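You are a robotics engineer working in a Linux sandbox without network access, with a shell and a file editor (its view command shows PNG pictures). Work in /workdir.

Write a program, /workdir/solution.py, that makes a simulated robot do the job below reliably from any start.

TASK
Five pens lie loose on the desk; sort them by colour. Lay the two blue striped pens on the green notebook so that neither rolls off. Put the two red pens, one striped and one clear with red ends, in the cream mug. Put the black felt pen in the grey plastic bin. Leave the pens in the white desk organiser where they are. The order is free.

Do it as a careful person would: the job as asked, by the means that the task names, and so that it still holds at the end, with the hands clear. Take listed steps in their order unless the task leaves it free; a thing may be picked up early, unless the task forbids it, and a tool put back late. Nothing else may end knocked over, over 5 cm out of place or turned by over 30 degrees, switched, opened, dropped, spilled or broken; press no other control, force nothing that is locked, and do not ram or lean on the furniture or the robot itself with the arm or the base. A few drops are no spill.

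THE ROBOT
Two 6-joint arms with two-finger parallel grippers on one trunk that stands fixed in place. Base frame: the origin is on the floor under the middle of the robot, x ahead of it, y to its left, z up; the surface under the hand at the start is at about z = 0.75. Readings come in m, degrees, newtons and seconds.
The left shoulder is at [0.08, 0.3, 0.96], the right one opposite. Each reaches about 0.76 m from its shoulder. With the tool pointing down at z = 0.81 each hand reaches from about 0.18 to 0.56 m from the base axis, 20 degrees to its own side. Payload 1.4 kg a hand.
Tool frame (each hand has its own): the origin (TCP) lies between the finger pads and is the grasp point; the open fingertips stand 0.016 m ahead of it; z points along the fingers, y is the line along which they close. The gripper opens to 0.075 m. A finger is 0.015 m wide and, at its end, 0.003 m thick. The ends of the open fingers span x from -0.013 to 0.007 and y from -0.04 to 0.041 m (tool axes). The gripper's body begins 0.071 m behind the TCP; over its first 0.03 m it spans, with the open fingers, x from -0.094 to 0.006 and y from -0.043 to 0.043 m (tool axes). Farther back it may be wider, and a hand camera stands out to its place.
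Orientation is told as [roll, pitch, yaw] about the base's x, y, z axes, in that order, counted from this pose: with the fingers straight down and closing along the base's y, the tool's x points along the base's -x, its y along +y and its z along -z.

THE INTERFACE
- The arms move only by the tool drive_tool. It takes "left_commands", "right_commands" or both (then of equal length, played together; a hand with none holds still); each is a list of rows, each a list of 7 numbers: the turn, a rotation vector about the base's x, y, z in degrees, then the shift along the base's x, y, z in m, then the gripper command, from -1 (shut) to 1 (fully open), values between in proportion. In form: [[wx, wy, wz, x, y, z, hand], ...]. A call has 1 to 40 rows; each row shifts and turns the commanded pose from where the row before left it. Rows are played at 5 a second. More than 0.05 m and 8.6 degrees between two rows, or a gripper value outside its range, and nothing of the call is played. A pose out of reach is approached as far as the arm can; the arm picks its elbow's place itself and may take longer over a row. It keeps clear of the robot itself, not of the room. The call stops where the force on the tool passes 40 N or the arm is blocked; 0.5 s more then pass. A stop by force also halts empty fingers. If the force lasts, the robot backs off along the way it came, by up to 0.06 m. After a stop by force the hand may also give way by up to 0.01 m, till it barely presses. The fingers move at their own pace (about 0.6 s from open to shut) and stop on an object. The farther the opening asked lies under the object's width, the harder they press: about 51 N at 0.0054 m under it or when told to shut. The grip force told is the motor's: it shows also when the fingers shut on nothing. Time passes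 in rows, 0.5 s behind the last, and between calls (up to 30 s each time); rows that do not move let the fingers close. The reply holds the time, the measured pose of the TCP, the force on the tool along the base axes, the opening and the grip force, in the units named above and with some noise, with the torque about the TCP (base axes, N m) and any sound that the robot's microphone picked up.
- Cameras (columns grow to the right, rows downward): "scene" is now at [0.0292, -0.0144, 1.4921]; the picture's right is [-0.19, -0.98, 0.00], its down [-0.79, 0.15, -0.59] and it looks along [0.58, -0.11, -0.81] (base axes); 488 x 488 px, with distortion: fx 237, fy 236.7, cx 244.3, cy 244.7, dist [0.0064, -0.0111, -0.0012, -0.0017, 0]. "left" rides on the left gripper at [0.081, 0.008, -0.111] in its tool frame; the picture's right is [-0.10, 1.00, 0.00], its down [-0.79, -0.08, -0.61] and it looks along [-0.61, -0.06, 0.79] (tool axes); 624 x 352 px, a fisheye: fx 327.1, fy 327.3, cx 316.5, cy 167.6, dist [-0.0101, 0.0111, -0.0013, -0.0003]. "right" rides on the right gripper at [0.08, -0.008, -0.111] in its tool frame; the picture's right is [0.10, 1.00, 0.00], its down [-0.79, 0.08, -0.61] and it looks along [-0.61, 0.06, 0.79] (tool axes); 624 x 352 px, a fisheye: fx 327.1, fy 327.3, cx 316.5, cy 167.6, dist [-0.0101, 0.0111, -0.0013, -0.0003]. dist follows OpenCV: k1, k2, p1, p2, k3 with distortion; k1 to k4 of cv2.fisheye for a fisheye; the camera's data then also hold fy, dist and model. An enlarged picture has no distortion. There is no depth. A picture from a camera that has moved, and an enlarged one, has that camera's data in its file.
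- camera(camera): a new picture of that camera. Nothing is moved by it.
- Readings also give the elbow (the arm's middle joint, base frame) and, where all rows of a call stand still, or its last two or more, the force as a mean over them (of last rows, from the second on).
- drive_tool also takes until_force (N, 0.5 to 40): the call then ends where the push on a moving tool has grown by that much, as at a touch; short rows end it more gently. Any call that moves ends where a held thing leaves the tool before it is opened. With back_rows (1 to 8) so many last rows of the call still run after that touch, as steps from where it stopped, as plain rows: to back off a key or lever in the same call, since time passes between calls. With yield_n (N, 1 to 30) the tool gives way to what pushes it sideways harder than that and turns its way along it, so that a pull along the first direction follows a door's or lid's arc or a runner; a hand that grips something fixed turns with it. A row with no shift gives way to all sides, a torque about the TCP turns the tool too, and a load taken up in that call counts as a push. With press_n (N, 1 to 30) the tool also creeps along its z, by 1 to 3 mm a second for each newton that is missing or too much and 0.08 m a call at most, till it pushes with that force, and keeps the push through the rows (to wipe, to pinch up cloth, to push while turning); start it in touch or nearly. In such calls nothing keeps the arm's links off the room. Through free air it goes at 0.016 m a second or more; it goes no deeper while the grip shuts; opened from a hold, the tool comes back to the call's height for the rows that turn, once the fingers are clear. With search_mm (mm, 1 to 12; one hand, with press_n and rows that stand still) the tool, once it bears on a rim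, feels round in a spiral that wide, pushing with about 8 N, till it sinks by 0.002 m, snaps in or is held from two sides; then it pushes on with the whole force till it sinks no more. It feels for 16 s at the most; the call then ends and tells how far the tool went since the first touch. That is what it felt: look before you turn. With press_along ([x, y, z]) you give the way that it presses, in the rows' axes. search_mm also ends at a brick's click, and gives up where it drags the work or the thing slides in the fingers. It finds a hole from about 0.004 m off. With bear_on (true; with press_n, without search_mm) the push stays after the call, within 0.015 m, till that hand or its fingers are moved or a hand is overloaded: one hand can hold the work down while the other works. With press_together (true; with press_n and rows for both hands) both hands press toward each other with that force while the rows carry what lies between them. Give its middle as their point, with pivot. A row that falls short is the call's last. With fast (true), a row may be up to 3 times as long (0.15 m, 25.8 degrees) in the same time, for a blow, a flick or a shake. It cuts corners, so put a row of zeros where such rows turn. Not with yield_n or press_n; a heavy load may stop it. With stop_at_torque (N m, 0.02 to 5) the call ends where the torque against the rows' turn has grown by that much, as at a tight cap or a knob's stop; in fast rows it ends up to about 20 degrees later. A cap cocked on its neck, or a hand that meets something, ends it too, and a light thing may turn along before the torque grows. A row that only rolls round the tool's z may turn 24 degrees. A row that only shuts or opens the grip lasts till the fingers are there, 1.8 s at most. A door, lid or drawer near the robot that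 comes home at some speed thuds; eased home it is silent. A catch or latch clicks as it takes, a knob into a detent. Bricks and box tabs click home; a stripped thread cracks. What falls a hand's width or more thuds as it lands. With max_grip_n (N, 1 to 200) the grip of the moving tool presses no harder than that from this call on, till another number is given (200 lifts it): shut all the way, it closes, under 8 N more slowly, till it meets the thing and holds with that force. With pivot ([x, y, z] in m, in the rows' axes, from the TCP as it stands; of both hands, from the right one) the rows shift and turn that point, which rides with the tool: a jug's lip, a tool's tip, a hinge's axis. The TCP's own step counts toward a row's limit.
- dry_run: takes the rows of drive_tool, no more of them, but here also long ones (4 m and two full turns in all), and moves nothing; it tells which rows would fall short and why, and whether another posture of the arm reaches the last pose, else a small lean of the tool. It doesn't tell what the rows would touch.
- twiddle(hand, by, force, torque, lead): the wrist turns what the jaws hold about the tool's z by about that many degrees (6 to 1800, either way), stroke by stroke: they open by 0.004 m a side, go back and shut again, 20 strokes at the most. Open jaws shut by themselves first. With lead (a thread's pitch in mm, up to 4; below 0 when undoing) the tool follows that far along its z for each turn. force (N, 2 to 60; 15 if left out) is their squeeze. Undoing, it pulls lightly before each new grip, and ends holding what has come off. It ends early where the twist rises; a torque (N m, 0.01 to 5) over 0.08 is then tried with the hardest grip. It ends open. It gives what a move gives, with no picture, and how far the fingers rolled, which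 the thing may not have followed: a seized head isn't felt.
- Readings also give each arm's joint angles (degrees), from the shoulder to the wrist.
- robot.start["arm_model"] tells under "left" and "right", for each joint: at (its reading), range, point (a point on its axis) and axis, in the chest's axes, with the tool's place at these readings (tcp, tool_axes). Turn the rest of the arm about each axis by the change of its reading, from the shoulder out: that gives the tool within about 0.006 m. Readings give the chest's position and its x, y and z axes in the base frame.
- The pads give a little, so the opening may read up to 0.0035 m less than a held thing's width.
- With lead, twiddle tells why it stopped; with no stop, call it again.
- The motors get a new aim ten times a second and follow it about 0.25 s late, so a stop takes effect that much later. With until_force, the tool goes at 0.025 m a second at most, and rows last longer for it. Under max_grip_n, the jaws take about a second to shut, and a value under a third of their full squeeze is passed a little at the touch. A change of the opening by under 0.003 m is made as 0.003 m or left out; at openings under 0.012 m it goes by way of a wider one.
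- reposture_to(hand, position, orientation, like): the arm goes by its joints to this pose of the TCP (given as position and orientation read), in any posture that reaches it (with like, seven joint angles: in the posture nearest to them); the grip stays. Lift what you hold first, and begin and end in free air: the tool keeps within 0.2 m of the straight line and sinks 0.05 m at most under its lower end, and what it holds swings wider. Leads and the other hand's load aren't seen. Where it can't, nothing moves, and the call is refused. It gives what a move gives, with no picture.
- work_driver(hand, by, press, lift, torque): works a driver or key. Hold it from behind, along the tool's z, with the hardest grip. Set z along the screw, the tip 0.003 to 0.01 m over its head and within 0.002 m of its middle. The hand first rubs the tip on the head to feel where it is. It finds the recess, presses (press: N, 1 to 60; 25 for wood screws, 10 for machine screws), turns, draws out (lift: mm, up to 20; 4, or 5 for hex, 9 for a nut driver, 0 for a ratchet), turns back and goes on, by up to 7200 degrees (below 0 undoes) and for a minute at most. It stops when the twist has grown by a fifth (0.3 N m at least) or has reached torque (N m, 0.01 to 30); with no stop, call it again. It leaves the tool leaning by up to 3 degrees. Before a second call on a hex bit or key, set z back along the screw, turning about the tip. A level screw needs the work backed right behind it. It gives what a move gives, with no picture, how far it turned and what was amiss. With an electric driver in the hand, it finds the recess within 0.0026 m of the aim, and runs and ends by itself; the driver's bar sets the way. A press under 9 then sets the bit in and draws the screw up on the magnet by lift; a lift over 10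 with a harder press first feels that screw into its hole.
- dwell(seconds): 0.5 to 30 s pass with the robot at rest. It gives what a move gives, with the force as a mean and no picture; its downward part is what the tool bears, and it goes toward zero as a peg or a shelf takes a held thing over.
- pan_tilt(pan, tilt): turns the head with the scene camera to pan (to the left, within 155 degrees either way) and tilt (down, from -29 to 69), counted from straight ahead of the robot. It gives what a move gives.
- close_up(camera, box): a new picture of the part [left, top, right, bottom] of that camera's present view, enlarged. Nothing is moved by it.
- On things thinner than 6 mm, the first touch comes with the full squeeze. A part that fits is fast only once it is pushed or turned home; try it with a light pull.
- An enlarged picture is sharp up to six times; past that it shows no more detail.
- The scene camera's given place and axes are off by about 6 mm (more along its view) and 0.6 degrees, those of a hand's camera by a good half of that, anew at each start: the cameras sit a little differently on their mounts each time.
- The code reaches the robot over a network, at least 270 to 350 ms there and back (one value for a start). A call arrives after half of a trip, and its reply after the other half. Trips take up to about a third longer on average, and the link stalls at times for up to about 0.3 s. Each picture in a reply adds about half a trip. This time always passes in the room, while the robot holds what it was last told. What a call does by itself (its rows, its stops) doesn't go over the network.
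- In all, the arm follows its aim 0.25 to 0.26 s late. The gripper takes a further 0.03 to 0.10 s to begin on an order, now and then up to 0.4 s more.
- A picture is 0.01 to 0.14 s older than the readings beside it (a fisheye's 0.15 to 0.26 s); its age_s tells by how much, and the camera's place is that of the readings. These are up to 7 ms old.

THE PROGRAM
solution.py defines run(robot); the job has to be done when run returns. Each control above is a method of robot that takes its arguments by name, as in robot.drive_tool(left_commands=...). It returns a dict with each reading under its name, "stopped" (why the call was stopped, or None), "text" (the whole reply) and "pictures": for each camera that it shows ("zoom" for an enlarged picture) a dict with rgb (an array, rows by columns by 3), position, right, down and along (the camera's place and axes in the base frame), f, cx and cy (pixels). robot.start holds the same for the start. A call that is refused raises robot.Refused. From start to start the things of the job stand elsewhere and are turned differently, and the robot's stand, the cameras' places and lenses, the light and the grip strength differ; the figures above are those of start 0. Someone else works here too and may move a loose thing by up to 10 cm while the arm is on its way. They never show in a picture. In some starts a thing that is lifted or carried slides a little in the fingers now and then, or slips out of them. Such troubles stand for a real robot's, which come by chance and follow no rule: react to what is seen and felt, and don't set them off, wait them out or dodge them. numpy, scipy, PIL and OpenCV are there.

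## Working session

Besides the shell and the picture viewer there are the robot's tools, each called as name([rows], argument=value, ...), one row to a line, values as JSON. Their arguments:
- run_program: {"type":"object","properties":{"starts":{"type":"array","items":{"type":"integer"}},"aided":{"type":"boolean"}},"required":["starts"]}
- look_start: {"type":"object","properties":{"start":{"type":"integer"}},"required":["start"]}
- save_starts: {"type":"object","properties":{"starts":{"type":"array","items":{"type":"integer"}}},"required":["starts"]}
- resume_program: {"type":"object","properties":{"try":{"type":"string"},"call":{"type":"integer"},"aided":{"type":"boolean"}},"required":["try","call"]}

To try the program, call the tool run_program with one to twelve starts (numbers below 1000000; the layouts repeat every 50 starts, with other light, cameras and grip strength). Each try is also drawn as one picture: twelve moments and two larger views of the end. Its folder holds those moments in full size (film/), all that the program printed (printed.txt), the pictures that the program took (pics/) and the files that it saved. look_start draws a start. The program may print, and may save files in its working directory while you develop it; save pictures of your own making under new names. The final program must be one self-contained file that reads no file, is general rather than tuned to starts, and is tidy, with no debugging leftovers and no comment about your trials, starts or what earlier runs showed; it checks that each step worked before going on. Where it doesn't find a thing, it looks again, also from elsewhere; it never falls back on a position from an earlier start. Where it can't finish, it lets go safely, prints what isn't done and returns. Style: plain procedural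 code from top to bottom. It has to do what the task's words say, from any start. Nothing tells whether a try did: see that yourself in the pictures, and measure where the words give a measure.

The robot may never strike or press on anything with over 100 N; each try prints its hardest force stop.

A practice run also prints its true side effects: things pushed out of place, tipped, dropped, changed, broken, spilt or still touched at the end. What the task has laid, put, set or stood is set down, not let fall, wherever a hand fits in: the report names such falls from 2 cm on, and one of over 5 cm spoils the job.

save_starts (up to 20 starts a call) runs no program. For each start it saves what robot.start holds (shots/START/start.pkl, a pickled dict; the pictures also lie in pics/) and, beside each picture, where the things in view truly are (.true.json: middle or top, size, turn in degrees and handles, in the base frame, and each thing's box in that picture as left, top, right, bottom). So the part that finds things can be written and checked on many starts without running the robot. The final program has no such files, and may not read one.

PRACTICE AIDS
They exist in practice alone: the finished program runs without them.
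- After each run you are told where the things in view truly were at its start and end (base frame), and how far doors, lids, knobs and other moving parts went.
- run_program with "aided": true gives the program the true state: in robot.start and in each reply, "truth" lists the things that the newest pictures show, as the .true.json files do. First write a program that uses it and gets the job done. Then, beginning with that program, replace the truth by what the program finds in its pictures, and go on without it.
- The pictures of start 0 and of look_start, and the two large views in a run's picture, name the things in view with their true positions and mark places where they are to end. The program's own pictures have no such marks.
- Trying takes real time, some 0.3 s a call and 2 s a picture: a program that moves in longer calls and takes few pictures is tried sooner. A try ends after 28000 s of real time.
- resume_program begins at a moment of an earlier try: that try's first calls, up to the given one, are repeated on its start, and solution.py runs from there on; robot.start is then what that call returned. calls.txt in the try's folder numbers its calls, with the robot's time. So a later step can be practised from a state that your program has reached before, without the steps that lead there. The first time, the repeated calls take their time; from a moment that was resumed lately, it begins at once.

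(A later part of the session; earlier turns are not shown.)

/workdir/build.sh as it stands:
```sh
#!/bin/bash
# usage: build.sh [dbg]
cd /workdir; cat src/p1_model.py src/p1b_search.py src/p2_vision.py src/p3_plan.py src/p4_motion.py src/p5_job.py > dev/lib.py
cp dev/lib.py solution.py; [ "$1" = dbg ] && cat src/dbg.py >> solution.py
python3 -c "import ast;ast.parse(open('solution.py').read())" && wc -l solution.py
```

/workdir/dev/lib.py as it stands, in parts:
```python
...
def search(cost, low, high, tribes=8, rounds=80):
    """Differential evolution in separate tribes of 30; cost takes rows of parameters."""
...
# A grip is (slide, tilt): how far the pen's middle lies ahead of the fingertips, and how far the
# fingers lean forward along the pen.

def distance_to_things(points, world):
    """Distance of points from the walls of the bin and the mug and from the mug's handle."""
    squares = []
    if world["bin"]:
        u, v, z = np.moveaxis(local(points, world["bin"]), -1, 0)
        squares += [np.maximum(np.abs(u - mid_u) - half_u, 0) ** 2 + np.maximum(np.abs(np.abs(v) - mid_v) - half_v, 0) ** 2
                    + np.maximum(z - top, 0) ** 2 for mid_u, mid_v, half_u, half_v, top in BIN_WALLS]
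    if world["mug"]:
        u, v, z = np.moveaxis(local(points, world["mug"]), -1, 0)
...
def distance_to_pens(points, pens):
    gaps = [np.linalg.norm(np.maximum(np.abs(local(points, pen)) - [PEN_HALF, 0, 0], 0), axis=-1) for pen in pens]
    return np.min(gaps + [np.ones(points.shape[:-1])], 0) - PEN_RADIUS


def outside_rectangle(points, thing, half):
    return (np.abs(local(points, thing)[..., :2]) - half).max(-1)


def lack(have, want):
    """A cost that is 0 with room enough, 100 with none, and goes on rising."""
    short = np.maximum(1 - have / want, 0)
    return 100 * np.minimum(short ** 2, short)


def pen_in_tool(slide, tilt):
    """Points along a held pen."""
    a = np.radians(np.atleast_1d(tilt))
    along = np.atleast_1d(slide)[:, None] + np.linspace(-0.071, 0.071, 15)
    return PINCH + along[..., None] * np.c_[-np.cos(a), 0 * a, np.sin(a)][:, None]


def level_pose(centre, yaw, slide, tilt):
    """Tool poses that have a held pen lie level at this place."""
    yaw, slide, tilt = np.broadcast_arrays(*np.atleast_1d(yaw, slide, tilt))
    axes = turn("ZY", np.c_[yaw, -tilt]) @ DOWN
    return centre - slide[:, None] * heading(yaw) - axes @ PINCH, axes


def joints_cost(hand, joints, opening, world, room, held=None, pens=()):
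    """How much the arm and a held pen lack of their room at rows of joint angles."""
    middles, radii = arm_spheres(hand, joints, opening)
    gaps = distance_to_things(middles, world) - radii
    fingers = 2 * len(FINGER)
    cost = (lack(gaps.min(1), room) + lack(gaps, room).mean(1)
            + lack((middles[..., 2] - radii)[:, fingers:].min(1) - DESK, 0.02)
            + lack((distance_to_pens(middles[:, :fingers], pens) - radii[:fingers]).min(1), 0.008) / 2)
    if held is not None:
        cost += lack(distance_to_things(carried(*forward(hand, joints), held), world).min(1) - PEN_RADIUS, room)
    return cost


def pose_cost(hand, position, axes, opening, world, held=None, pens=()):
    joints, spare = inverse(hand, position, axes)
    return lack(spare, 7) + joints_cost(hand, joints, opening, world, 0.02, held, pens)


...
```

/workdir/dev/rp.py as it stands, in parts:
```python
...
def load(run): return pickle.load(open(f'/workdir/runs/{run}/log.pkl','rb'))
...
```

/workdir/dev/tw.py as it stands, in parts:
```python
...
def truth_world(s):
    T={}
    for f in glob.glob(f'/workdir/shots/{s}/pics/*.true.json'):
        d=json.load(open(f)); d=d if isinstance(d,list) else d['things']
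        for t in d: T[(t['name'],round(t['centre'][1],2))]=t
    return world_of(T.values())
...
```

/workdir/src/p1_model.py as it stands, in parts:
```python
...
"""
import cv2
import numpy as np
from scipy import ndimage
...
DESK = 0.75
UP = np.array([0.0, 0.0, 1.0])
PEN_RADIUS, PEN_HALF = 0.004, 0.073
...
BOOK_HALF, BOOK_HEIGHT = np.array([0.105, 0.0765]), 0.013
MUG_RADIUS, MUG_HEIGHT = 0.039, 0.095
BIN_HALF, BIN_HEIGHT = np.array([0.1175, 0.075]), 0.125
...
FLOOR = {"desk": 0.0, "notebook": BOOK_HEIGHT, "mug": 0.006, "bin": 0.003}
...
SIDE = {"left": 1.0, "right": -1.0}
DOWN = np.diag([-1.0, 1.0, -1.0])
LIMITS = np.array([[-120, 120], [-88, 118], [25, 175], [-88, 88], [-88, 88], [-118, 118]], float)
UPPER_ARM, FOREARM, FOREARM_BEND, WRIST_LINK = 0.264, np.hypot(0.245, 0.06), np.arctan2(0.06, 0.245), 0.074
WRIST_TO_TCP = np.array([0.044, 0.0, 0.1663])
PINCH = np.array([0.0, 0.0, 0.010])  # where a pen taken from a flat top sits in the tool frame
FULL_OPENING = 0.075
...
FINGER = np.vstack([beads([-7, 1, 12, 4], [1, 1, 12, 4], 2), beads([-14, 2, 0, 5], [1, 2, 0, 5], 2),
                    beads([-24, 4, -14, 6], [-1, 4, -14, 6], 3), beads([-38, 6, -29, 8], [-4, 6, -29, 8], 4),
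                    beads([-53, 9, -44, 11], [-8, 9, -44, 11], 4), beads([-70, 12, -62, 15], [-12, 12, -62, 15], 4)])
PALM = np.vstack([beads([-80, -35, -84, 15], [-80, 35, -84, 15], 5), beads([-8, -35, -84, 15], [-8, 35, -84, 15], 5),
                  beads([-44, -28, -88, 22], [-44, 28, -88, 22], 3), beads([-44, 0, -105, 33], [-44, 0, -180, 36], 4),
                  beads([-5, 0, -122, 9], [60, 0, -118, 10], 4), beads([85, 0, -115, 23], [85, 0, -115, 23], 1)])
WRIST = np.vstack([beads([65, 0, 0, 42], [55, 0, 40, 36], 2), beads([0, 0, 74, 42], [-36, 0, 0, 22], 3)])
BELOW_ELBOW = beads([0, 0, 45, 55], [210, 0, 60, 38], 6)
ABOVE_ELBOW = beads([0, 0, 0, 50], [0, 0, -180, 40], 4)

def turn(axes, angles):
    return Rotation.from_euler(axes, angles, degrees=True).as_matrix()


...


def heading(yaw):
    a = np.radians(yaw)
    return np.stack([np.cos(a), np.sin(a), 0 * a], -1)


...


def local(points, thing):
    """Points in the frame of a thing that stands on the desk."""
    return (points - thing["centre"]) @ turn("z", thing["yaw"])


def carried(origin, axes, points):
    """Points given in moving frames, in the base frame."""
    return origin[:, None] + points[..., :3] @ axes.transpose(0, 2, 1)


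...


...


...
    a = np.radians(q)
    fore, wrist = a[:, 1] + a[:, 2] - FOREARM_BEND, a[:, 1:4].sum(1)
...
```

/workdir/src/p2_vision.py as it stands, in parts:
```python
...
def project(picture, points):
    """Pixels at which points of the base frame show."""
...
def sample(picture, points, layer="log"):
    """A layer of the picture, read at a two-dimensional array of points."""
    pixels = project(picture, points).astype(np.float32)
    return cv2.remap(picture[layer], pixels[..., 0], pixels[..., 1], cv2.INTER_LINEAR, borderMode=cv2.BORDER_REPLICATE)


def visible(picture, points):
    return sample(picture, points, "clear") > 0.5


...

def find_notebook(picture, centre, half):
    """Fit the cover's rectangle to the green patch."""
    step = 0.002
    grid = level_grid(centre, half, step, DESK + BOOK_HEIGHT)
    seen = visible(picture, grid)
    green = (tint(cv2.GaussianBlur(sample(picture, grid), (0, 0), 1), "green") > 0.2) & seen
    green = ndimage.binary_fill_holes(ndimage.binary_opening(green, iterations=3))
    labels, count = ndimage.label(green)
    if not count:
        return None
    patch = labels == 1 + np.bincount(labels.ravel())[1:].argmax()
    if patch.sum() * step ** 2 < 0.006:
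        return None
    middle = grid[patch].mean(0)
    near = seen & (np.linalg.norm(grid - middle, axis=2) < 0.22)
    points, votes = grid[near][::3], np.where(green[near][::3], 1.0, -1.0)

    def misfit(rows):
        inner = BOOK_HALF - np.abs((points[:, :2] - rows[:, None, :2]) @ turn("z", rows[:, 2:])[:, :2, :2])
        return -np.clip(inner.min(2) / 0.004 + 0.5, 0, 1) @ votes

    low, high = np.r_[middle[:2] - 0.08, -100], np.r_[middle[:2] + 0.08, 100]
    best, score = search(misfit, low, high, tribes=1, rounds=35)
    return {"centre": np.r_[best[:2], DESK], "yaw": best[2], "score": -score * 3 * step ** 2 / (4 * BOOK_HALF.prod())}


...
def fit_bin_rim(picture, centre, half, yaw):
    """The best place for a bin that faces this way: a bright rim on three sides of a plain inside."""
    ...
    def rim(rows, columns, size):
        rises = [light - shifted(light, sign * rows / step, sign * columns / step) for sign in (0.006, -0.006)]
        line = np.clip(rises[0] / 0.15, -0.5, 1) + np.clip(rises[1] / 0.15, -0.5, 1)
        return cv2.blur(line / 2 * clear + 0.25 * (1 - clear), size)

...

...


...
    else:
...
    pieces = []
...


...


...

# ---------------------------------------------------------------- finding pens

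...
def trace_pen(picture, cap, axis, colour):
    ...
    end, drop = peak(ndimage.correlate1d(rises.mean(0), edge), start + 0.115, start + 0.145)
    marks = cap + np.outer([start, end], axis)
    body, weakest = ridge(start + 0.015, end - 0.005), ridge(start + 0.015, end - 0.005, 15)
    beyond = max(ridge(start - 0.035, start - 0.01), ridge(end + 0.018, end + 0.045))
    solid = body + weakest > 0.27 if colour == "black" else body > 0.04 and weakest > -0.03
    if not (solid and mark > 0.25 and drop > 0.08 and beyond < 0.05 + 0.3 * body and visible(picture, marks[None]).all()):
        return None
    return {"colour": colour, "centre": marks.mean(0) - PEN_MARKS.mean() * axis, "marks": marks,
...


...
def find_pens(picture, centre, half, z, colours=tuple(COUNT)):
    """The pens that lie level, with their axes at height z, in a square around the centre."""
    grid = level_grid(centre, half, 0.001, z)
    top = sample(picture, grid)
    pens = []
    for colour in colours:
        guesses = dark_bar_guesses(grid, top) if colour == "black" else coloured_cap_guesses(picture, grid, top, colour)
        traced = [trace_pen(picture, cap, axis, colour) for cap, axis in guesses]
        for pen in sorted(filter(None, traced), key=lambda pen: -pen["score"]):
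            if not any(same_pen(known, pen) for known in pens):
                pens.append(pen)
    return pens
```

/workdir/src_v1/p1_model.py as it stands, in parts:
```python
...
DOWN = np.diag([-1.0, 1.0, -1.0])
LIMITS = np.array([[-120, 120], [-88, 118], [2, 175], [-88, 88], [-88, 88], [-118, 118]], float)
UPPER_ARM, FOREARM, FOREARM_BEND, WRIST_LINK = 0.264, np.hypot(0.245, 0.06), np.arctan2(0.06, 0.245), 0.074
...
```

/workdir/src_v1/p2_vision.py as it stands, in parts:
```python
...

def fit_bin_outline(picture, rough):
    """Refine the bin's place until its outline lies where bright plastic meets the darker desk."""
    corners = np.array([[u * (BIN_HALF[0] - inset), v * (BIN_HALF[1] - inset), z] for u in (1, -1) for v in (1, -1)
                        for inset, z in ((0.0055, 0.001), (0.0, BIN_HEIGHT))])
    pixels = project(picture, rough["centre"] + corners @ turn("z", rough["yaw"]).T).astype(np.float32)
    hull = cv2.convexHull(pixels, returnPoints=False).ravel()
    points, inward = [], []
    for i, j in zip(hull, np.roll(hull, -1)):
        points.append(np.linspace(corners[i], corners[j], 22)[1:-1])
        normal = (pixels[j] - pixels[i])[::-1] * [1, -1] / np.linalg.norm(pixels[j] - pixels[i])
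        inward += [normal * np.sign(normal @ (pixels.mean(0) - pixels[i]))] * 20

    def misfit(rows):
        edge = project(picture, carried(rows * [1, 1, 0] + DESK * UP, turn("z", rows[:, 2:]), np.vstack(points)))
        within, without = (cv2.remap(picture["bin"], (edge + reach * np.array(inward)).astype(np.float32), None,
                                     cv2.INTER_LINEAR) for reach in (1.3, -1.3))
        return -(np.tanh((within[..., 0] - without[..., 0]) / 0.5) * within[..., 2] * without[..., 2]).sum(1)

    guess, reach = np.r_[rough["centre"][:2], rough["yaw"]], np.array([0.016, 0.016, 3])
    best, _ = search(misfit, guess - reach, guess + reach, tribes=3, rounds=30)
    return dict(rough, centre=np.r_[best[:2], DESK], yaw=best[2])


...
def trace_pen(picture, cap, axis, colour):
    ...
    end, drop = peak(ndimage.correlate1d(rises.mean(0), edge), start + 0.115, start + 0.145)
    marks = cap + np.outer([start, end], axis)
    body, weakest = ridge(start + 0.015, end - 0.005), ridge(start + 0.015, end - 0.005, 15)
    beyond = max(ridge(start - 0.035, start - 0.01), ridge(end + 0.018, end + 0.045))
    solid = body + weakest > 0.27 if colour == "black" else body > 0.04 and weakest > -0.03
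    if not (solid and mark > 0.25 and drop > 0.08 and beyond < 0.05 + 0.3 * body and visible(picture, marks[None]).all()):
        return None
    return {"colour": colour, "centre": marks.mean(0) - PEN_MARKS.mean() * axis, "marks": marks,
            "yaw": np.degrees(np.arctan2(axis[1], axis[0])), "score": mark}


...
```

View /workdir/dev/a.png

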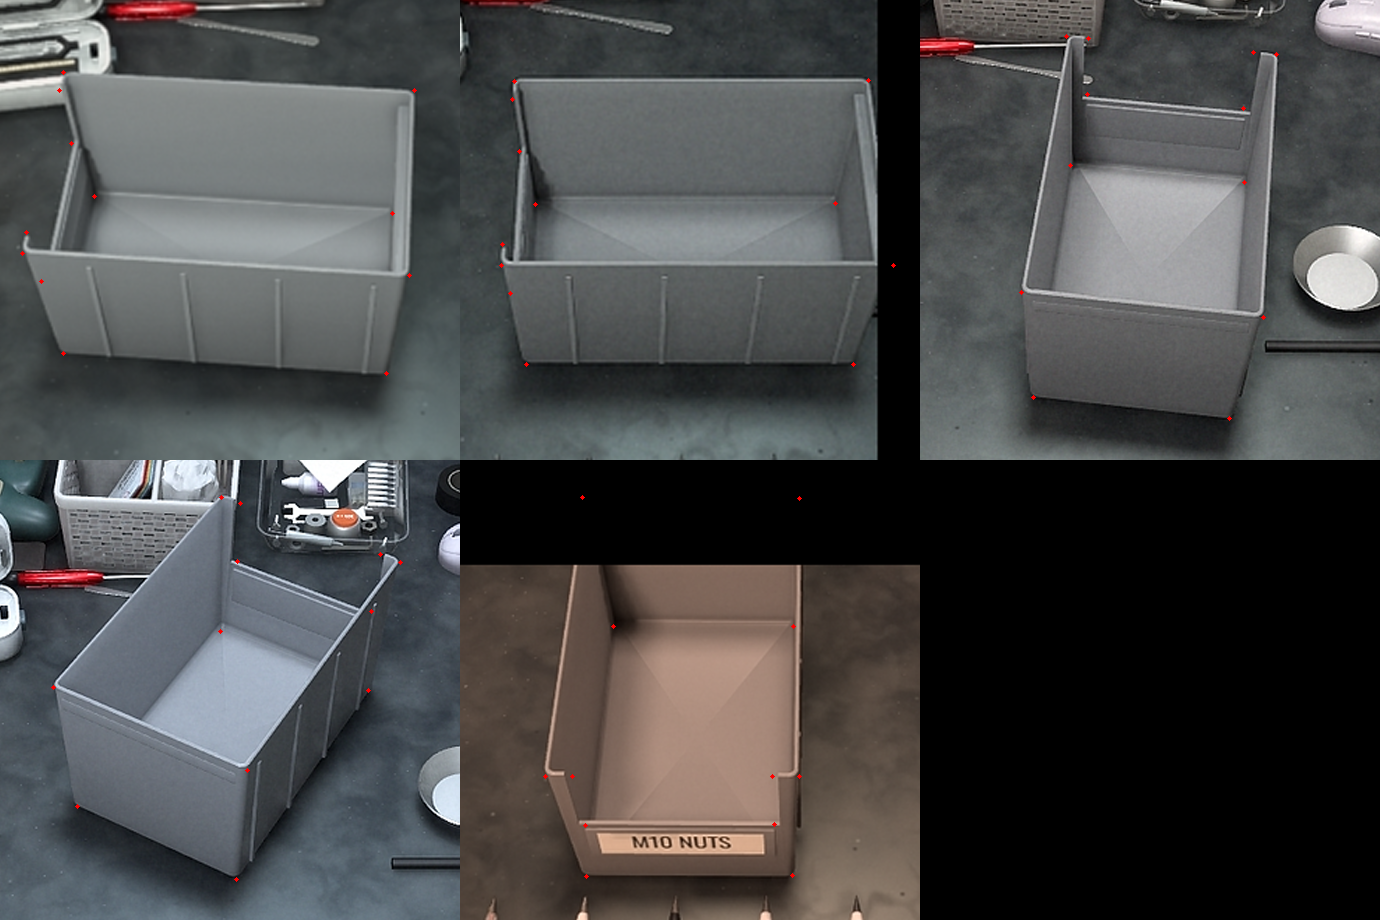

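```bash
cd /workdir && cp -r src src_v1 && cp dev/lib.py dev/lib_v1.py && python3 - <<'E'
p='src/p1_model.py'; s=open(p).read()
a=s.index('def turn(axes')
s=s[:a]+'''def turn(axes, angles):
    return Rotation.from_euler(axes, angles, degrees=True).as_matrix()


def swing(vector):
    return Rotation.from_rotvec(vector, degrees=True).as_matrix()


def heading(yaw):
    a = np.radians(yaw)
    return np.stack([np.cos(a), np.sin(a), 0 * a], -1)


def bearing(vector):
    return np.degrees(np.arctan2(vector[..., 1], vector[..., 0]))


def local(points, thing):
    """Points in the frame of a thing that stands on the desk."""
    return (points - thing["centre"]) @ turn("z", thing["yaw"])


def carried(origin, axes, points):
    """Points given in moving frames, in the base frame."""
    return origin[:, None] + points[..., :3] @ axes.transpose(0, 2, 1)


def arm_model(hand, errors):
    """An arm whose joint zeros, shoulder and camera mount are off by these 18 numbers."""
    return {"hand": hand, "zeros": errors[:6], "shoulder": [0.06, 0.3 * SIDE[hand], 0.96] + errors[6:9],
            "shoulder axes": swing(errors[9:12]), "mount": errors[12:]}


AS_READ = {hand: arm_model(hand, np.zeros(18)) for hand in SIDE}


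def forward(arm, joints):
    """TCP positions and tool axes for rows of six joint readings."""
    q = np.atleast_2d(joints) + arm["zeros"]
    a = np.radians(q)
    fore, wrist = a[:, 1] + a[:, 2] - FOREARM_BEND, a[:, 1:4].sum(1)
    out = 0.02 + UPPER_ARM * np.sin(a[:, 1]) + FOREARM * np.sin(fore) + WRIST_LINK * np.sin(wrist)
    up = UPPER_ARM * np.cos(a[:, 1]) + FOREARM * np.cos(fore) + WRIST_LINK * np.cos(wrist)
    axes = turn("ZYX", np.c_[q[:, 0], np.degrees(wrist) - 180, q[:, 4]]) @ turn("z", q[:, 5:]) @ DOWN
    tcp = out[:, None] * heading(q[:, 0]) + up[:, None] * UP + axes @ WRIST_TO_TCP
    return arm["shoulder"] + tcp @ arm["shoulder axes"].T, arm["shoulder axes"] @ axes


def inverse(arm, position, axes):
    """Joint readings for rows of tool poses, and the degrees left to the nearest limit (below 0: out of reach)."""
    axes = arm["shoulder axes"].T @ np.reshape(axes, (-1, 3, 3))
    wrist = (position - arm["shoulder"]) @ arm["shoulder axes"] - axes @ WRIST_TO_TCP
    m = turn("z", -bearing(wrist)[:, None]) @ axes @ DOWN
    pitch = np.arctan2(m[:, 0, 2], m[:, 2, 2])
    out = np.hypot(wrist[:, 0], wrist[:, 1]) - 0.02 + WRIST_LINK * np.sin(pitch)
    up = wrist[:, 2] + WRIST_LINK * np.cos(pitch)
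    stretch = (out ** 2 + up ** 2 - UPPER_ARM ** 2 - FOREARM ** 2) / (2 * UPPER_ARM * FOREARM)
    bend = np.arccos(np.clip(stretch, -1, 1))
    lift = np.arctan2(out, up) - np.arctan2(FOREARM * np.sin(bend), UPPER_ARM + FOREARM * np.cos(bend))
    elbow = bend + FOREARM_BEND
    angles = np.c_[lift, elbow, pitch + np.pi - lift - elbow,
                   np.arcsin(np.clip(-m[:, 1, 2], -1, 1)), np.arctan2(m[:, 1, 0], m[:, 1, 1])]
    q = np.c_[bearing(wrist), np.degrees(angles)] - arm["zeros"]
    return q, np.minimum(q - LIMITS[:, 0], LIMITS[:, 1] - q).min(1) - 100 * np.maximum(stretch - 1, 0)


def arm_spheres(arm, joints, opening):
    """Middles and radii of the spheres that cover the fingers (listed first), hand, wrist and arm."""
    tcp, axes = forward(arm, joints)
    q, base = np.atleast_2d(joints) + arm["zeros"], arm["shoulder axes"]
    finger = FINGER + [0, opening / 2, 0, 0]
    tool = np.vstack([finger, finger * [1, -1, 1, 1], PALM])
    upper, fore, wrist = (base @ turn("ZY", np.c_[q[:, 0], q[:, 1:2 + i].sum(1) - 90 * i]) for i in range(3))
    elbow = arm["shoulder"] + 0.02 * heading(q[:, 0]) + UPPER_ARM * upper[:, :, 2]
    parts = [carried(tcp, axes, tool), carried(tcp - axes @ WRIST_TO_TCP, wrist, WRIST),
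             carried(elbow, fore, BELOW_ELBOW), carried(elbow, upper, ABOVE_ELBOW)]
    return np.concatenate(parts, 1), np.r_[tool[:, 3], WRIST[:, 3], BELOW_ELBOW[:, 3], ABOVE_ELBOW[:, 3]]
'''
s=s.replace("[2, 175]","[25, 175]")
open(p,'w').write(s)

p='src/p2_vision.py'; s=open(p).read()
a=s.index('def fit_bin_outline'); b=s.index('# ---------------------------------------------------------------- finding pens')
s=s[:a]+'''def with_edges(picture):
    """Add a layer that tells how clearly an edge passes each pixel, as a vector at twice the edge's angle."""
    light = cv2.GaussianBlur(picture["log"].mean(2), (0, 0), 0.7)
    down, right = np.gradient(light)
    tensor = cv2.GaussianBlur(np.dstack([down ** 2 - right ** 2, -2 * down * right, down ** 2 + right ** 2]), (0, 0), 1)
    return dict(picture, edges=tensor[..., :2] / (tensor[..., 2:] + 0.035 ** 2))


def outline(picture, name, thing):
    """The top edges and the silhouette of a thing as this camera sees it, in short pieces in the thing's frame."""
    box = np.array([[1, 1], [-1, 1], [-1, -1], [1, -1]])
    if name == "bin":
        notch = [[BIN_HALF[0] - 0.002, v, z] for v, z in ((-0.061, 0.125), (-0.061, 0.071), (0.061, 0.071), (0.061, 0.125))]
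        top = np.vstack([np.c_[box * (BIN_HALF - 0.0015), np.full(4, BIN_HEIGHT)], notch])
        foot = np.c_[box * (BIN_HALF - 0.006), np.zeros(4)]
    elif name == "mug":
        foot = (MUG_RADIUS - 0.001) * heading(np.arange(0, 360, 15.0))
        top = foot + MUG_HEIGHT * UP
    else:
        foot = np.c_[box * BOOK_HALF, np.zeros(4)]
        top = foot + BOOK_HEIGHT * UP
    corners = np.vstack([top, foot])
    pixels = project(picture, thing["centre"] + corners @ turn("z", thing["yaw"]).T)
    hull = cv2.convexHull(pixels.astype(np.float32), returnPoints=False).ravel()
    edges = [(i, (i + 1) % len(top)) for i in range(len(top))]
    edges += [edge for edge in zip(hull, np.roll(hull, 1)) if max(edge) >= len(top)]
    pieces = []
    for i, j in edges:
        points = np.linspace(corners[i], corners[j], 2 + int(np.linalg.norm(corners[i] - corners[j]) / 0.006))
        pieces += zip(points, points[1:])
    return np.array(pieces)


def edge_support(picture, pieces, places):
    """For rows of (x, y, yaw): how well an edge of the picture runs along each piece, and whether it is in view."""
    origin, axes = places * [1, 1, 0] + DESK * UP, turn("z", places[:, 2:])
    first, last = carried(origin, axes, pieces[:, 0]), carried(origin, axes, pieces[:, 1])
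    wanted = heading(2 * bearing(project(picture, last) - project(picture, first)))[..., :2]
    return (sample(picture, (first + last) / 2, "edges") * wanted).sum(2), visible(picture, (first + last) / 2)


def fit_outline(picture, name, rough, reach):
    """Shift a thing by up to reach until its outline lies on edges of the picture."""
    pieces = outline(picture, name, rough)

    def misfit(places):
        support, seen = edge_support(picture, pieces, places)
        return -(support * seen).sum(1) / (seen.sum(1) + 1)

    guess, reach = np.r_[rough["centre"][:2], rough["yaw"]], reach * np.array([1, 1, 200])
    best, cost = search(misfit, guess - reach, guess + reach, tribes=3, rounds=25)
    return {"centre": np.r_[best[:2], DESK], "yaw": best[2], "score": -cost,
            "in view": edge_support(picture, pieces, best[None])[1].mean()}


def find_bin(picture, centre, half):
    """Turn the rim through all headings and try the whole outline on the best; the yaw points to the low front."""
    light = picture["log"].mean(2)
    smooth = cv2.GaussianBlur(picture["log"], (0, 0), 1)
    rough = cv2.blur(np.abs(smooth.mean(2) - cv2.GaussianBlur(light, (0, 0), 2.5)), (5, 5))
    plain = (rough < 0.05) & (np.ptp(smooth, axis=2) < 0.16) & (light > np.percentile(light, 20) + 0.15)
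    picture = dict(with_edges(picture), bin=np.dstack([cv2.GaussianBlur(light, (0, 0), 0.7), plain, picture["clear"]]))
    rims = [fit_bin_rim(picture, centre, half, yaw) for yaw in np.arange(0, 360, 2.5)]
    fits = [fit_outline(picture, "bin", rim, 0.018) for rim in sorted(rims, key=lambda rim: -rim["score"])[:10]]
    best = max(fits, key=lambda fit: fit["score"] * min(fit["in view"], 0.7))
    return best if best["score"] > 0.45 else None


'''+s[b:]
s=s.replace('"yaw": np.degrees(np.arctan2(axis[1], axis[0])), "score": mark}','"yaw": bearing(axis), "score": mark}')
open(p,'w').write(s)
E
bash build.sh; cd dev; cat > t14.py <<'E'
import lib,pickle,time
from lib import *
np.set_printoptions(suppress=True,linewidth=200)
S=pickle.load(open('binset.pkl','rb'))
f0=lib.fit_outline; F=[]
def spy(*a): r=f0(*a); F.append(r); return r
lib.fit_outline=spy
for s,i,p,w in S:
    F.clear(); b=w['bin']; t=time.time()
    r=lib.find_bin(p,*((np.array([.52,0,.75]),.45) if p['f']<700 else (b['centre'],.26)))
    ok=lambda r: np.linalg.norm(r['centre']-b['centre'])<.012 and abs((r['yaw']-b['yaw']+180)%360-180)<5
    pe=with_edges(p); o=[f0(pe,n,w[n],.004) for n in('mug','notebook')]; o2=[f0(pe,n,dict(w[n],centre=w[n]['centre']+[.012,.012,0]),.004) for n in('mug','notebook','bin')]
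    print(s,i,round(p['f']),r and ((r['centre']-b['centre'])[:2]*1000).round(1),r and round((r['yaw']-b['yaw']+180)%360-180,1),' '.join(f"{f['score']:.2f}{'*' if ok(f) else ' '}" for f in F),f'{time.time()-t:.1f}s',[f"{x['score']:.2f}" for x in o+o2])
E
python3 t14.py
```

```text
994 solution.py
1 1 474 [-0.9  1.2] -0.4 0.81* 0.75  0.81* 0.75  0.75  0.81* 0.28  0.33  0.31  0.31  3.3s ['0.90', '0.33', '0.62', '0.15', '0.32']
1 2 471 [-0.7  1.2] -0.5 0.81* 0.75  0.81* 0.75  0.75  0.81* 0.28  0.32  0.32  0.21  3.9s ['0.00', '0.71', '0.00', '0.23', '0.34']
1 3 652 [-0.9  0.7] -0.4 0.81* 0.75  0.81* 0.75  0.75  0.81* 0.30  0.34  0.34  0.33  3.6s ['0.90', '0.00', '0.49', '0.00', '0.19']
2 1 583 [0.3 1.2] -0.2 0.84* 0.77  0.77  0.84* 0.84* 0.77  0.28  0.30  0.28  0.30  3.3s ['0.78', '0.00', '0.51', '0.00', '0.30']
2 2 581 [0.6 1.2] -0.1 0.84* 0.74  0.84* 0.74  0.84* 0.74  0.35  0.35  0.67  0.20  3.7s ['0.00', '0.66', '0.00', '0.27', '0.31']
12 1 492 [1.2 0.2] -0.4 0.74* 0.46  0.74* 0.19  0.45  0.46  0.19  0.74* 0.24  0.32  3.1s ['0.86', '0.75', '0.64', '0.46', '0.32']
12 2 489 [1.2 0.3] -0.2 0.73* 0.47  0.73* 0.19  0.47  0.47  0.73* 0.24  0.25  0.16  3.5s ['0.00', '0.74', '0.00', '0.30', '0.33']
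17 1 583 [ 0.4 -0.6] -1.1 0.85* 0.49  0.86* 0.54  0.86* 0.28  0.54  0.30  0.28  0.27  3.7s ['0.83', '0.00', '0.59', '0.02', '0.31']
17 3 801 [-0.9  0.8] 0.1 0.48  0.54  0.51  0.60  0.45  0.83* 0.53  0.28  0.16  0.29  1.9s ['0.84', '0.00', '0.43', '0.00', '0.25']
3 4 550 [0.7 0.1] -0.5 0.78* 0.54  0.78* 0.45  0.54  0.78* 0.22  0.29  0.17  0.31  3.6s ['0.82', '0.77', '0.49', '0.34', '0.23']
3 9 358 [ 2.4 -0.1] -0.8 0.72* 0.55  0.54  0.72* 0.55  0.72* 0.20  0.31  0.31  0.29  3.6s ['0.76', '0.77', '0.58', '0.51', '0.40']
3 10 840 [-0.8  0.1] -0.5 0.52  0.80* 0.52  0.80* 0.52  0.42  0.49  0.49  0.42  0.30  1.8s ['0.84', '0.79', '0.35', '0.25', '0.13']
3 45 809 [-0.6  0.1] -0.4 0.52  0.81* 0.51  0.81* 0.52  0.42  0.50  0.49  0.42  0.39  1.8s ['0.83', '0.82', '0.47', '0.42', '0.14']
3 46 358 [ 2.4 -0.6] -1.1 0.72* 0.54  0.53  0.72* 0.53  0.72* 0.21  0.29  0.30  0.18  3.5s ['0.75', '0.76', '0.57', '0.50', '0.39']
12 9 358 [2.6 1.6] -0.3 0.70* 0.44  0.70* 0.44  0.46  0.25  0.24  0.18  0.70* 0.20  3.4s ['0.83', '0.73', '0.73', '0.53', '0.45']
12 10 895 [0.6 0.8] -0.4 0.76* 0.43  0.76* 0.43  0.43  0.76* 0.18  0.18  0.18  0.18  2.0s ['0.00', '0.81', '0.00', '0.22', '0.29']
```

```bash
cd /workdir && python3 - <<'E'
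p='src/p2_vision.py'; s=open(p).read()
s=s.replace('''    rims = [fit_bin_rim(picture, centre, half, yaw) for yaw in np.arange(0, 360, 2.5)]
    fits = [fit_outline(picture, "bin", rim, 0.018) for rim in sorted(rims, key=lambda rim: -rim["score"])[:10]]
    best = max(fits, key=lambda fit: fit["score"] * min(fit["in view"], 0.7))
    return best if best["score"] > 0.45 else None
''','''    rims = sorted((fit_bin_rim(picture, centre, half, yaw) for yaw in np.arange(0, 360, 2.5)), key=by_score)
    best = min((fit_bin_outline(picture, dict(rim, yaw=rim["yaw"] + flip)) for rim in rims[:8] for flip in (0, 180)),
               key=by_score)
    return best if best["score"] > 0.45 else None
''')
a=s.index('def fit_outline'); b=s.index('def find_bin')
s=s[:a]+'''def fit_bin_outline(picture, rough):
    """Shift and turn the bin a little until its outline lies on edges of the picture."""
    pieces = outline(picture, "bin", rough)

    def misfit(places):
        support, seen = edge_support(picture, pieces, places)
        return -np.where(seen, support, 0.35).mean(1)

    guess, reach = np.r_[rough["centre"][:2], rough["yaw"]], np.array([0.018, 0.018, 3.5])
    best, cost = search(misfit, guess - reach, guess + reach, tribes=3, rounds=25)
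    return {"centre": np.r_[best[:2], DESK], "yaw": best[2], "score": -cost}


'''+s[b:]
s=s.replace('''def find_notebook(''','''def by_score(thing):
    return -thing["score"]


def find_notebook(''').replace('key=lambda pen: -pen["score"]','key=by_score')
open(p,'w').write(s)

p='src/p3_plan.py'; s=open(p).read()
a=s.index('def joints_cost')
s=s[:a]+'''def pose_cost(arm, position, axes, opening, world, held=None, pens=()):
    """How much the arm and a held pen lack of their room and reach at rows of tool poses."""
    joints, spare = inverse(arm, position, axes)
    middles, radii = arm_spheres(arm, joints, opening)
    gaps = distance_to_things(middles, world) - radii
    fingers = 2 * len(FINGER)
    cost = (lack(spare, 7) + lack(gaps.min(1), ROOM) + lack(gaps, ROOM).mean(1)
            + lack((middles[..., 2] - radii)[:, fingers:].min(1) - DESK, ROOM)
            + lack((distance_to_pens(middles[:, :fingers], pens) - radii[:fingers]).min(1), 0.008) / 2)
    if held is not None:
        cost += lack(distance_to_things(carried(position, axes, held), world).min(1) - PEN_RADIUS, ROOM)
    return cost


def grasp_cost(arm, pen, yaw, slide, tilt, world):
    """What it costs to take a pen with these grips; upright fingers at its middle are best."""
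    others = [other for other in world["pens"] if other is not pen]
    position, axes = level_pose(pen["centre"], yaw, slide, tilt)
    return (pose_cost(arm, position, axes, GRASP_OPENING, world, pens=others)
            + pose_cost(arm, position - 0.05 * axes[:, :, 2], axes, GRASP_OPENING, world)
            + 2 * lack(distance_to_pens(position + axes @ PINCH, others), GRASP_OPENING / 2)
            + (tilt / 30) ** 2 + 2 * (slide / 0.05) ** 2)


def view_poses(arm, point, aim, yaw, world):
    """Free poses that have a point at aim in the tool frame, the more upright ones first."""
    tilts, rolls = (a.ravel() for a in np.meshgrid(np.arange(-12, 61, 12), [0, 14, -14]))
    axes = turn("ZYX", np.c_[np.full(len(tilts), yaw), -tilts, rolls]) @ DOWN
    positions = point - axes @ aim
    costs = pose_cost(arm, positions, axes, FULL_OPENING, world) + np.abs(tilts) / 12 + np.abs(rolls) / 10
    return [(positions[i], axes[i]) for i in np.argsort(costs) if costs[i] < 50]


def release_pose(arm, goal, world, rows):
    """Tool poses from rows of a grip and a place: (x, y, yaw) on a flat top, (x, y, lift, three angles) in a container."""
    slide, tilt, x, y = rows.T[:4]
    floor = DESK + FLOOR[goal]
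    if goal in FLAT_TOPS:
        return level_pose(np.c_[x, y, np.full(len(rows), floor + PEN_RADIUS)], rows[:, 4], slide, tilt)
    yaw = np.full(len(rows), bearing(world[goal]["centre"] - arm["shoulder"]))
    axes = turn("ZYX", np.c_[yaw, -rows[:, 5], rows[:, 6]]) @ turn("z", rows[:, 7:]) @ DOWN
    pen = pen_in_tool(slide, tilt) @ axes.transpose(0, 2, 1)
    return np.c_[rows[:, 2:4] - pen.mean(1)[:, :2], floor + 0.003 + rows[:, 4] - pen[..., 2].min(1)], axes


def release_bounds(goal, world):
    x, y, _ = world[goal]["centre"]
    if goal in FLAT_TOPS:
        return [x - 0.08, y - 0.08, -150], [x + 0.08, y + 0.08, 150]
    reach = 0.02 if goal == "mug" else 0.1
    return [x - reach, y - reach, 0, -25, -70, -115], [x + reach, y + reach, 0.03, 100, 70, 115]


def corner_cost(pen):
    """How far pens, given in the bin's frame, are from standing near a back corner and leaning toward it."""
    ends = np.where(pen[:, :1, 2:] < pen[:, -1:, 2:], pen[:, [0, -1]], pen[:, [-1, 0]])
    to_walls = np.dstack([ends[..., 0] + 0.107, 0.068 - np.abs(ends[..., 1])])
    return (lack(0.055 - to_walls[:, 0], 0.018) + lack(to_walls[:, 0] - to_walls[:, 1], 0.02)).sum(1)


def release_cost(arm, goal, standing, world, rows):
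    """What it costs to let go there: lack of room on the way down, nearness to an edge and the pen's fall."""
    position, axes = release_pose(arm, goal, world, rows)
    held = pen_in_tool(rows[:, 0], rows[:, 1])
    pen = carried(position, axes, held)
    cost = pose_cost(arm, position, axes, RELEASE_OPENING, world, held, world["pens"])
    for part in (1,) if goal in FLAT_TOPS else (0.25, 0.55, 1):
        cost += pose_cost(arm, position + part * HOVER[goal] * UP, axes, RELEASE_OPENING, world, held) / 2
    if goal in FLAT_TOPS:
        margin = -outside_rectangle(pen, world[goal], FLAT_TOPS[goal])
        middle = margin[:, margin.shape[1] // 2]
        if goal == "desk" and world["notebook"]:
            cost += lack(outside_rectangle(pen, world["notebook"], BOOK_HALF).min(1), 0.03)
        return (cost + lack(margin.min(1), 0.03) + lack(middle, 0.056) + 100 * middle
                + lack(distance_to_pens(pen, world["pens"]).min(1), 0.04))
    if goal == "bin":
        cost += lack(-outside_rectangle(pen, world[goal], BIN_HALF).max(1), 0.015)
        if standing:
            cost += 25 + corner_cost(local(pen, world[goal]))
    fall = pen[..., 2].mean(1) - DESK - FLOOR[goal] - (0.064 if standing else PEN_RADIUS)
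    return cost + 500 * fall + lack(0.05 - fall, 0.02) + 300 * rows[:, 4] + 30 * axes[:, 2, 1] ** 2


def plan_release(arm, goal, world, least_grip, most_grip, grip_cost=lambda slide, tilt: 0):
    """The best grip within these bounds together with the pose in which to let go."""
    low, high = release_bounds(goal, world)
    found = [search(lambda rows: grip_cost(rows[:, 0], rows[:, 1]) + release_cost(arm, goal, standing, world, rows),
                    [*least_grip, *low], [*most_grip, *high], tribes=3 if goal in FLAT_TOPS else 8)
             for standing in {"mug": [True], "bin": [False, True]}.get(goal, [False])]
    best, cost = min(found, key=lambda one: one[1])
    position, axes = release_pose(arm, goal, world, best[None])
    return {"arm": arm, "goal": goal, "grip": best[:2], "position": position[0], "axes": axes[0], "cost": cost}


def plan_transfer(arms, pen, goal, world):
    """Choose the hand, the end of the pen and the grip that take it to the goal best."""
    plans = [{"cost": np.inf}]
    for arm, yaw, end in product(arms, (pen["yaw"], pen["yaw"] + 180), (-0.05, 0)):
        least, most = (end, -15), (end + 0.05, 42)
        grip_cost = partial(grasp_cost, arm, pen, yaw, world=world)
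        slides, tilts = np.meshgrid(*np.linspace(least, most, 7).T)
        if grip_cost(slides.ravel(), tilts.ravel()).min() < min(TOO_COSTLY, *(plan["cost"] for plan in plans)):
            plans.append(dict(plan_release(arm, goal, world, least, most, grip_cost), yaw=yaw))
    return min(plans, key=lambda plan: plan["cost"])


def plan_path(arm, start, end, world, held):
    """Joint angles by which to go from start to end clear of the things; None if there is no such way."""
    steps = np.linspace(0, 1, 13)[1:, None]
    ends = forward(arm, [start, end])[0]

    def path_cost(via):
        via = via[:, None]
        joints = np.concatenate([start + steps * (via - start), via + steps[:-1] * (end - via)], 1).reshape(-1, 6)
        position, axes = forward(arm, joints)
        middles, radii = arm_spheres(arm, joints, arm["opening"])
        if held is not None:
            middles = np.concatenate([middles, carried(position, axes, held)], 1)
            radii = np.r_[radii, np.full(held.shape[1], PEN_RADIUS)]
        gaps = np.minimum(distance_to_things(middles, world), middles[..., 2] - DESK - 0.005) - radii
        free = np.linalg.norm(position[:, None] - ends, axis=2).min(1)
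        cost = lack(gaps.min(1), np.minimum(0.012 + 0.4 * free, 0.04)) + lack(position[:, 0] - 0.14, 0.04)
        return cost.reshape(len(via), -1).max(1)

    middle = (start + end) / 2
    if path_cost(middle[None])[0] < 1:
        return [end]
    low, high = np.maximum(middle - 60, LIMITS[:, 0] + 6), np.minimum(middle + 60, LIMITS[:, 1] - 6)
    via, _ = search(lambda rows: path_cost(rows) + np.linalg.norm(rows - middle, axis=1) / 15, low, high, 3, 25)
    return [via, end] if path_cost(via[None])[0] < 40 else None
'''
s=s.replace('''along the pen.

def distance_to_things''','''along the pen.

ROOM = 0.02
GRASP_OPENING, RELEASE_OPENING = 0.034, 0.022
HOVER = {"desk": 0.04, "notebook": 0.04, "mug": 0.12, "bin": 0.145}
FLAT_TOPS = {"notebook": BOOK_HALF, "desk": np.array([0.11, 0.16])}  # "desk" is the free patch where the pens lay
AWKWARD, TOO_COSTLY = 70, 200


def distance_to_things''')
open(p,'w').write(s)
p='src/p1_model.py'; s=open(p).read()
s=s.replace('"""\nimport cv2','"""\nfrom functools import partial\nfrom itertools import product\n\nimport cv2')
open(p,'w').write(s)
E
bash build.sh; cd dev; cat > t15.py <<'E'
import sys,lib,time
from lib import *
from tw import *
np.set_printoptions(suppress=True,precision=0,linewidth=200)
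def desc(pl,w):
    if not np.isfinite(pl['cost']): return 'none'
    a=pl['arm']; P,A=pl['position'][None],pl['axes'][None]; pen=carried(P,A,pen_in_tool(*pl['grip']))
    q,sp=inverse(a,P,A); m,r=arm_spheres(a,q,.022); room=(distance_to_things(m,w)-r).min(); pr=distance_to_things(pen,w).min()-.004
    inc=np.degrees(np.arcsin(abs(pen[0,0,2]-pen[0,-1,2])/.142))
    return f"{a['hand'][0]} c {pl['cost']:3.0f} com {1000*(pen[0,:,2].mean()-.757):3.0f} inc {inc:2.0f} room {room*1000:2.0f}/{pr*1000:2.0f} sp {sp[0]:2.0f} grip {pl['grip'][0]*1000:3.0f} {pl['grip'][1]:3.0f} y{pl['yaw']:3.0f}"
if __name__=='__main__':
  for s in map(int,sys.argv[1:]):
    w=truth_world(s); t=time.time(); w['pens']=w['pens'][:3]
    a=desc(plan_transfer(AS_READ.values(),w['pens'][1],'mug',w),w); w['pens']=w['pens'][2:]
    print(f'{s:2d}',a,'|',desc(plan_transfer(AS_READ.values(),w['pens'][0],'bin',w),w),f'{time.time()-t:.0f}s',flush=True)
E
(OMP_NUM_THREADS=1 python3 t15.py 0 1 2 3 4 5 6 7 8 9 > o1.txt & OMP_NUM_THREADS=1 python3 t15.py 10 11 12 13 14 15 16 17 18 19 > o2.txt; wait); cat o1.txt o2.txt
```

```text
1021 solution.py
 0 l c   8 com  71 inc 77 room 20/20 sp 24 grip  50  31 y  0 | r c   3 com  -1 inc  0 room 18/20 sp 33 grip  20  32 y  0 17s
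 1 l c   5 com  71 inc 77 room 20/20 sp 19 grip -38   3 y  0 | l c   2 com  -1 inc  0 room 18/20 sp 35 grip  19  13 y  0 20s
 2 l c   6 com  71 inc 77 room 20/20 sp 12 grip -39   8 y  0 | l c   2 com  -1 inc  0 room 18/20 sp 33 grip  17  29 y  0 20s
 3 l c   5 com  71 inc 77 room 20/20 sp 40 grip -38   0 y  0 | r c  22 com  20 inc 17 room 17/16 sp 33 grip -50  37 y  0 17s
 4 l c   5 com  71 inc 77 room 20/20 sp 23 grip -39   1 y  0 | l c  23 com  30 inc 25 room 18/17 sp 29 grip -50  36 y  0 23s
 5 l c   7 com  71 inc 77 room 20/20 sp 28 grip  46  31 y  0 | l c   2 com  -1 inc  0 room 18/21 sp 34 grip  19  29 y  0 19s
 6 l c   7 com  71 inc 77 room 20/20 sp 30 grip  45  32 y  0 | l c   4 com  -0 inc  1 room 19/20 sp 33 grip  31  30 y  0 20s
 7 l c   5 com  71 inc 77 room 20/20 sp 44 grip -38   1 y  0 | r c  72 com  95 inc 77 room 15/18 sp 18 grip  50  40 y  0 19s
 8 l c  10 com  76 inc 75 room 19/19 sp 31 grip -34  10 y  0 | r c  14 com  20 inc 17 room 17/20 sp 31 grip   4  31 y  0 18s
 9 l c   7 com  71 inc 77 room 20/20 sp 24 grip  44  33 y  0 | r c  13 com  11 inc 10 room 18/19 sp 32 grip -50  30 y  0 18s
10 l c   5 com  71 inc 77 room 20/20 sp 29 grip -38   1 y  0 | r c   5 com   2 inc  3 room 19/20 sp 33 grip  25  36 y  0 17s
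11 l c   5 com  71 inc 77 room 20/20 sp 37 grip -38   1 y  0 | r c   6 com   6 inc  6 room 18/20 sp 31 grip  14  34 y  0 17s
12 l c   5 com  71 inc 77 room 20/20 sp 31 grip -38   1 y  0 | l c  59 com  93 inc 79 room 16/20 sp 37 grip -50   1 y  0 16s
13 r c   5 com  71 inc 77 room 20/20 sp 35 grip -38   0 y  0 | r c  52 com  91 inc 79 room 18/20 sp 14 grip -50 -15 y180 23s
14 l c   7 com  71 inc 77 room 20/20 sp 24 grip  46  32 y  0 | r c  18 com  30 inc 26 room 17/20 sp 32 grip  -4  25 y  0 18s
15 l c  16 com  83 inc 74 room 20/19 sp 32 grip -27  12 y  0 | r c  18 com  15 inc 13 room 17/18 sp 31 grip -50  34 y  0 19s
16 l c   5 com  71 inc 77 room 20/20 sp 32 grip -38   0 y  0 | r c   6 com   2 inc  3 room 18/31 sp 31 grip  33  41 y  0 20s
17 l c   7 com  71 inc 77 room 20/20 sp 23 grip  47  32 y  0 | l c   1 com  -1 inc  0 room 18/21 sp 36 grip  16  20 y  0 21s
18 l c   5 com  71 inc 77 room 20/20 sp 23 grip -38   4 y  0 | r c   2 com  -1 inc  0 room 18/22 sp 34 grip  17  28 y  0 18s
19 l c   8 com  71 inc 77 room 20/20 sp 24 grip  48  32 y  0 | r c   9 com  12 inc 11 room 18/20 sp 30 grip  13  31 y  0 18s
```

```bash
cd /workdir && python3 - <<'E'
p='src/p3_plan.py'; s=open(p).read()
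s=s.replace("def pose_cost(arm, position, axes, opening, world, held=None, pens=()):","def pose_cost(arm, position, axes, opening, world, held=None, pens=(), room=ROOM):")
s=s.replace("lack(gaps.min(1), ROOM) + lack(gaps, ROOM).mean(1)","lack(gaps.min(1), room) + lack(gaps, ROOM).mean(1)")
s=s.replace('''    cost = pose_cost(arm, position, axes, RELEASE_OPENING, world, held, world["pens"])
''','''    room = ROOM_IN_BIN if goal == "bin" else ROOM
    cost = pose_cost(arm, position, axes, RELEASE_OPENING, world, held, world["pens"], room)
''').replace("axes, RELEASE_OPENING, world, held) / 2","axes, RELEASE_OPENING, world, held, room=room) / 2")
s=s.replace("ROOM = 0.02\n","ROOM, ROOM_IN_BIN = 0.02, 0.014\n").replace("0.034, 0.022","0.034, 0.02")
s=s.replace("tribes=3 if goal in FLAT_TOPS else 8)","*((3, 60) if goal in FLAT_TOPS else (8, 140)))")
open(p,'w').write(s)
E
bash build.sh; cd dev; sed -i 's/sp {sp\[0\]:2.0f}/q {q[0]}/; s/a=desc(plan_transfer(AS_READ.values(),w\[.pens.\]\[1\],.mug.,w),w);/a="";/' t15.py
(OMP_NUM_THREADS=1 python3 t15.py 3 4 7 8 9 11 > o1.txt & OMP_NUM_THREADS=1 python3 t15.py  12 13 14 15 19 0 > o2.txt; wait); cat o1.txt o2.txt
```

```text
1022 solution.py
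 3  | r c  11 com  12 inc 11 room 14/20 q [22. 69. 54.  7. -0. -8.] grip -50  40 y  0 20s
 4  | l c  15 com  22 inc 19 room 14/20 q [-28.  69.  53.   2. -16. -11.] grip -50  38 y  0 27s
 7  | r c  57 com  92 inc 78 room 12/18 q [ 37.  51.  68.  42. -44. 100.] grip  50  41 y  0 24s
 8  | r c  10 com  14 inc 12 room 14/20 q [23. 68. 55. 18. 28. 39.] grip   8  34 y  0 23s
 9  | r c   9 com  -1 inc  0 room 12/20 q [  23.   66.   57.   40.    4. -111.] grip  39 -10 y  0 22s
11  | r c   2 com  -1 inc  0 room 14/20 q [26. 68. 55. 18. -3. -4.] grip  13  39 y  0 21s
12  | l c  51 com  90 inc 79 room 13/19 q [-34.  62.  77. -50.  53.  11.] grip -50   1 y  0 20s
13  | r c  40 com  32 inc 12 room 10/20 q [ 26.  60.  61.  22.   2. -42.] grip  36  41 y  0 33s
14  | r c  14 com  24 inc 21 room 14/20 q [17. 66. 56. 18. 31. 35.] grip   4  28 y  0 24s
15  | r c   7 com   5 inc  5 room 14/20 q [ 23.  69.  54.  11.  -6. -14.] grip -50  41 y  0 23s
19  | r c   3 com  -1 inc  0 room 14/20 q [ 30.  69.  54.  17.  -9. -22.] grip  14  40 y  0 22s
 0  | r c   1 com  -1 inc  0 room 17/20 q [ 25.  65.  57.  25.  -8. -13.] grip  17  33 y  0 21s
```

```bash
cd /workdir/dev; cat > t16.py <<'E'
from t15 import *
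print(LIMITS.tolist())
a=AS_READ['right']
for e in (55,45,35,28):
    q=np.array([[23,69+(55-e)/2,e,18,0,0.]]); P,A=forward(a,q); print(e,(P*1000),inverse(a,P,A))
w=truth_world(14); w['pens']=[]
for seed in range(1):
    pl=plan_release(a,'bin',w,(0,-15),(.05,42)); print(desc(pl,w),pl['position']*1000)
    pl=plan_release(a,'bin',w,(0.03,-15),(.05,42)); print(desc(pl,w),pl['position']*1000)
w=truth_world(14); pen=w['pens'][2]; w['pens']=[pen]
for sl in (-.05,-.025,0,.025,.05):
    print(sl,grasp_cost(a,pen,0,np.full(8,sl),np.linspace(0,42,8),w), inverse(a,*level_pose(pen['centre'],0,sl,np.linspace(0,42,8)))[1])
E
python3 t16.py
```

```text
[[-120.0, 120.0], [-88.0, 118.0], [25.0, 175.0], [-88.0, 88.0], [-88.0, 88.0], [-118.0, 118.0]]
55 [[627. -59. 751.]] (array([[23., 69., 55., 18., -0., -0.]]), array([30.]))
45 [[657. -46. 761.]] (array([[23., 74., 45., 18.,  0.,  0.]]), array([20.]))
35 [[683. -36. 772.]] (array([[23., 79., 35., 18., -0., -0.]]), array([10.]))
28 [[698. -29. 781.]] (array([[23., 82., 28., 18., -0., -0.]]), array([3.]))Traceback (most recent call last):
  File "/workdir/dev/t16.py", line 8, in <module>
    pl=plan_release(a,'bin',w,(0,-15),(.05,42)); print(desc(pl,w),pl['position']*1000)
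                                                       ~~~~^^^^^^
  File "/workdir/dev/t15.py", line 10, in desc
    return f"{a['hand'][0]} c {pl['cost']:3.0f} com {1000*(pen[0,:,2].mean()-.757):3.0f} inc {inc:2.0f} room {room*1000:2.0f}/{pr*1000:2.0f} q {q[0]} grip {pl['grip'][0]*1000:3.0f} {pl['grip'][1]:3.0f} y{pl['yaw']:3.0f}"
                                                                                                                                                                                                            ~~^^^^^^^
KeyError: 'yaw'
```

```bash
cd /workdir/dev; sed -i "s/ y{pl\['yaw'\]:3.0f}/ y{pl.get('yaw',0):3.0f}/" t15.py; cat >> t16.py <<'E'
w=truth_world(14); w['pens']=[]
pl=plan_release(a,'bin',w,(0,-15),(.05,42))
for d in (0,.005,.01,.02,.03):
    P=pl['position']+d*heading(20); q,sp=inverse(a,P,pl['axes']); m,r=arm_spheres(a,q,.02); g=(distance_to_things(m,w)-r)[0]; k=np.argsort(g)[:4]
    print(d,q,sp,k,g[k]*1000)
E
python3 t16.py | tail -12
```

```text
r c  13 com  24 inc 21 room 14/20 q [17. 67. 56. 18. 36. 40.] grip   2  30 y  0 [631. -53. 786.]
r c  16 com  25 inc 21 room 13/20 q [18. 65. 57. 21. 22. 46.] grip  30  18 y  0 [636. -77. 779.]
-0.05 [1246.  769.   57.    5.    3.    3.    3.    6.] [-31. -14.  18.  33.  44.  52.  60.  59.]
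-0.025 [711.   1.   1.   1.   1.   2.   2.   5.] [-15.  17.  32.  43.  52.  59.  63.  58.]
0 [0. 0. 0. 0. 1. 1. 1. 4.] [16. 31. 42. 51. 58. 65. 62. 57.]
0.025 [0. 1. 1. 1. 1. 2. 2. 5.] [28. 37. 46. 53. 61. 66. 61. 56.]
0.05 [2. 2. 2. 2. 3. 3. 3. 6.] [33. 41. 49. 56. 63. 65. 60. 54.]
0 [[17. 67. 56. 18. 36. 40.]] [31.] [64 43 47 44] [14. 14. 14. 15.]
0.005 [[17. 68. 53. 20. 36. 40.]] [28.] [64 43 57 44] [14. 15. 15. 16.]
0.01 [[17. 70. 49. 22. 36. 40.]] [24.] [48 57 43 64] [12. 13. 13. 15.]
0.02 [[17. 74. 41. 26. 36. 40.]] [16.] [48 43 34 35] [3. 7. 7. 9.]
0.03 [[17. 80. 29. 32. 36. 40.]] [4.] [48 43 34 35] [-5. -2. -1. -0.]
```

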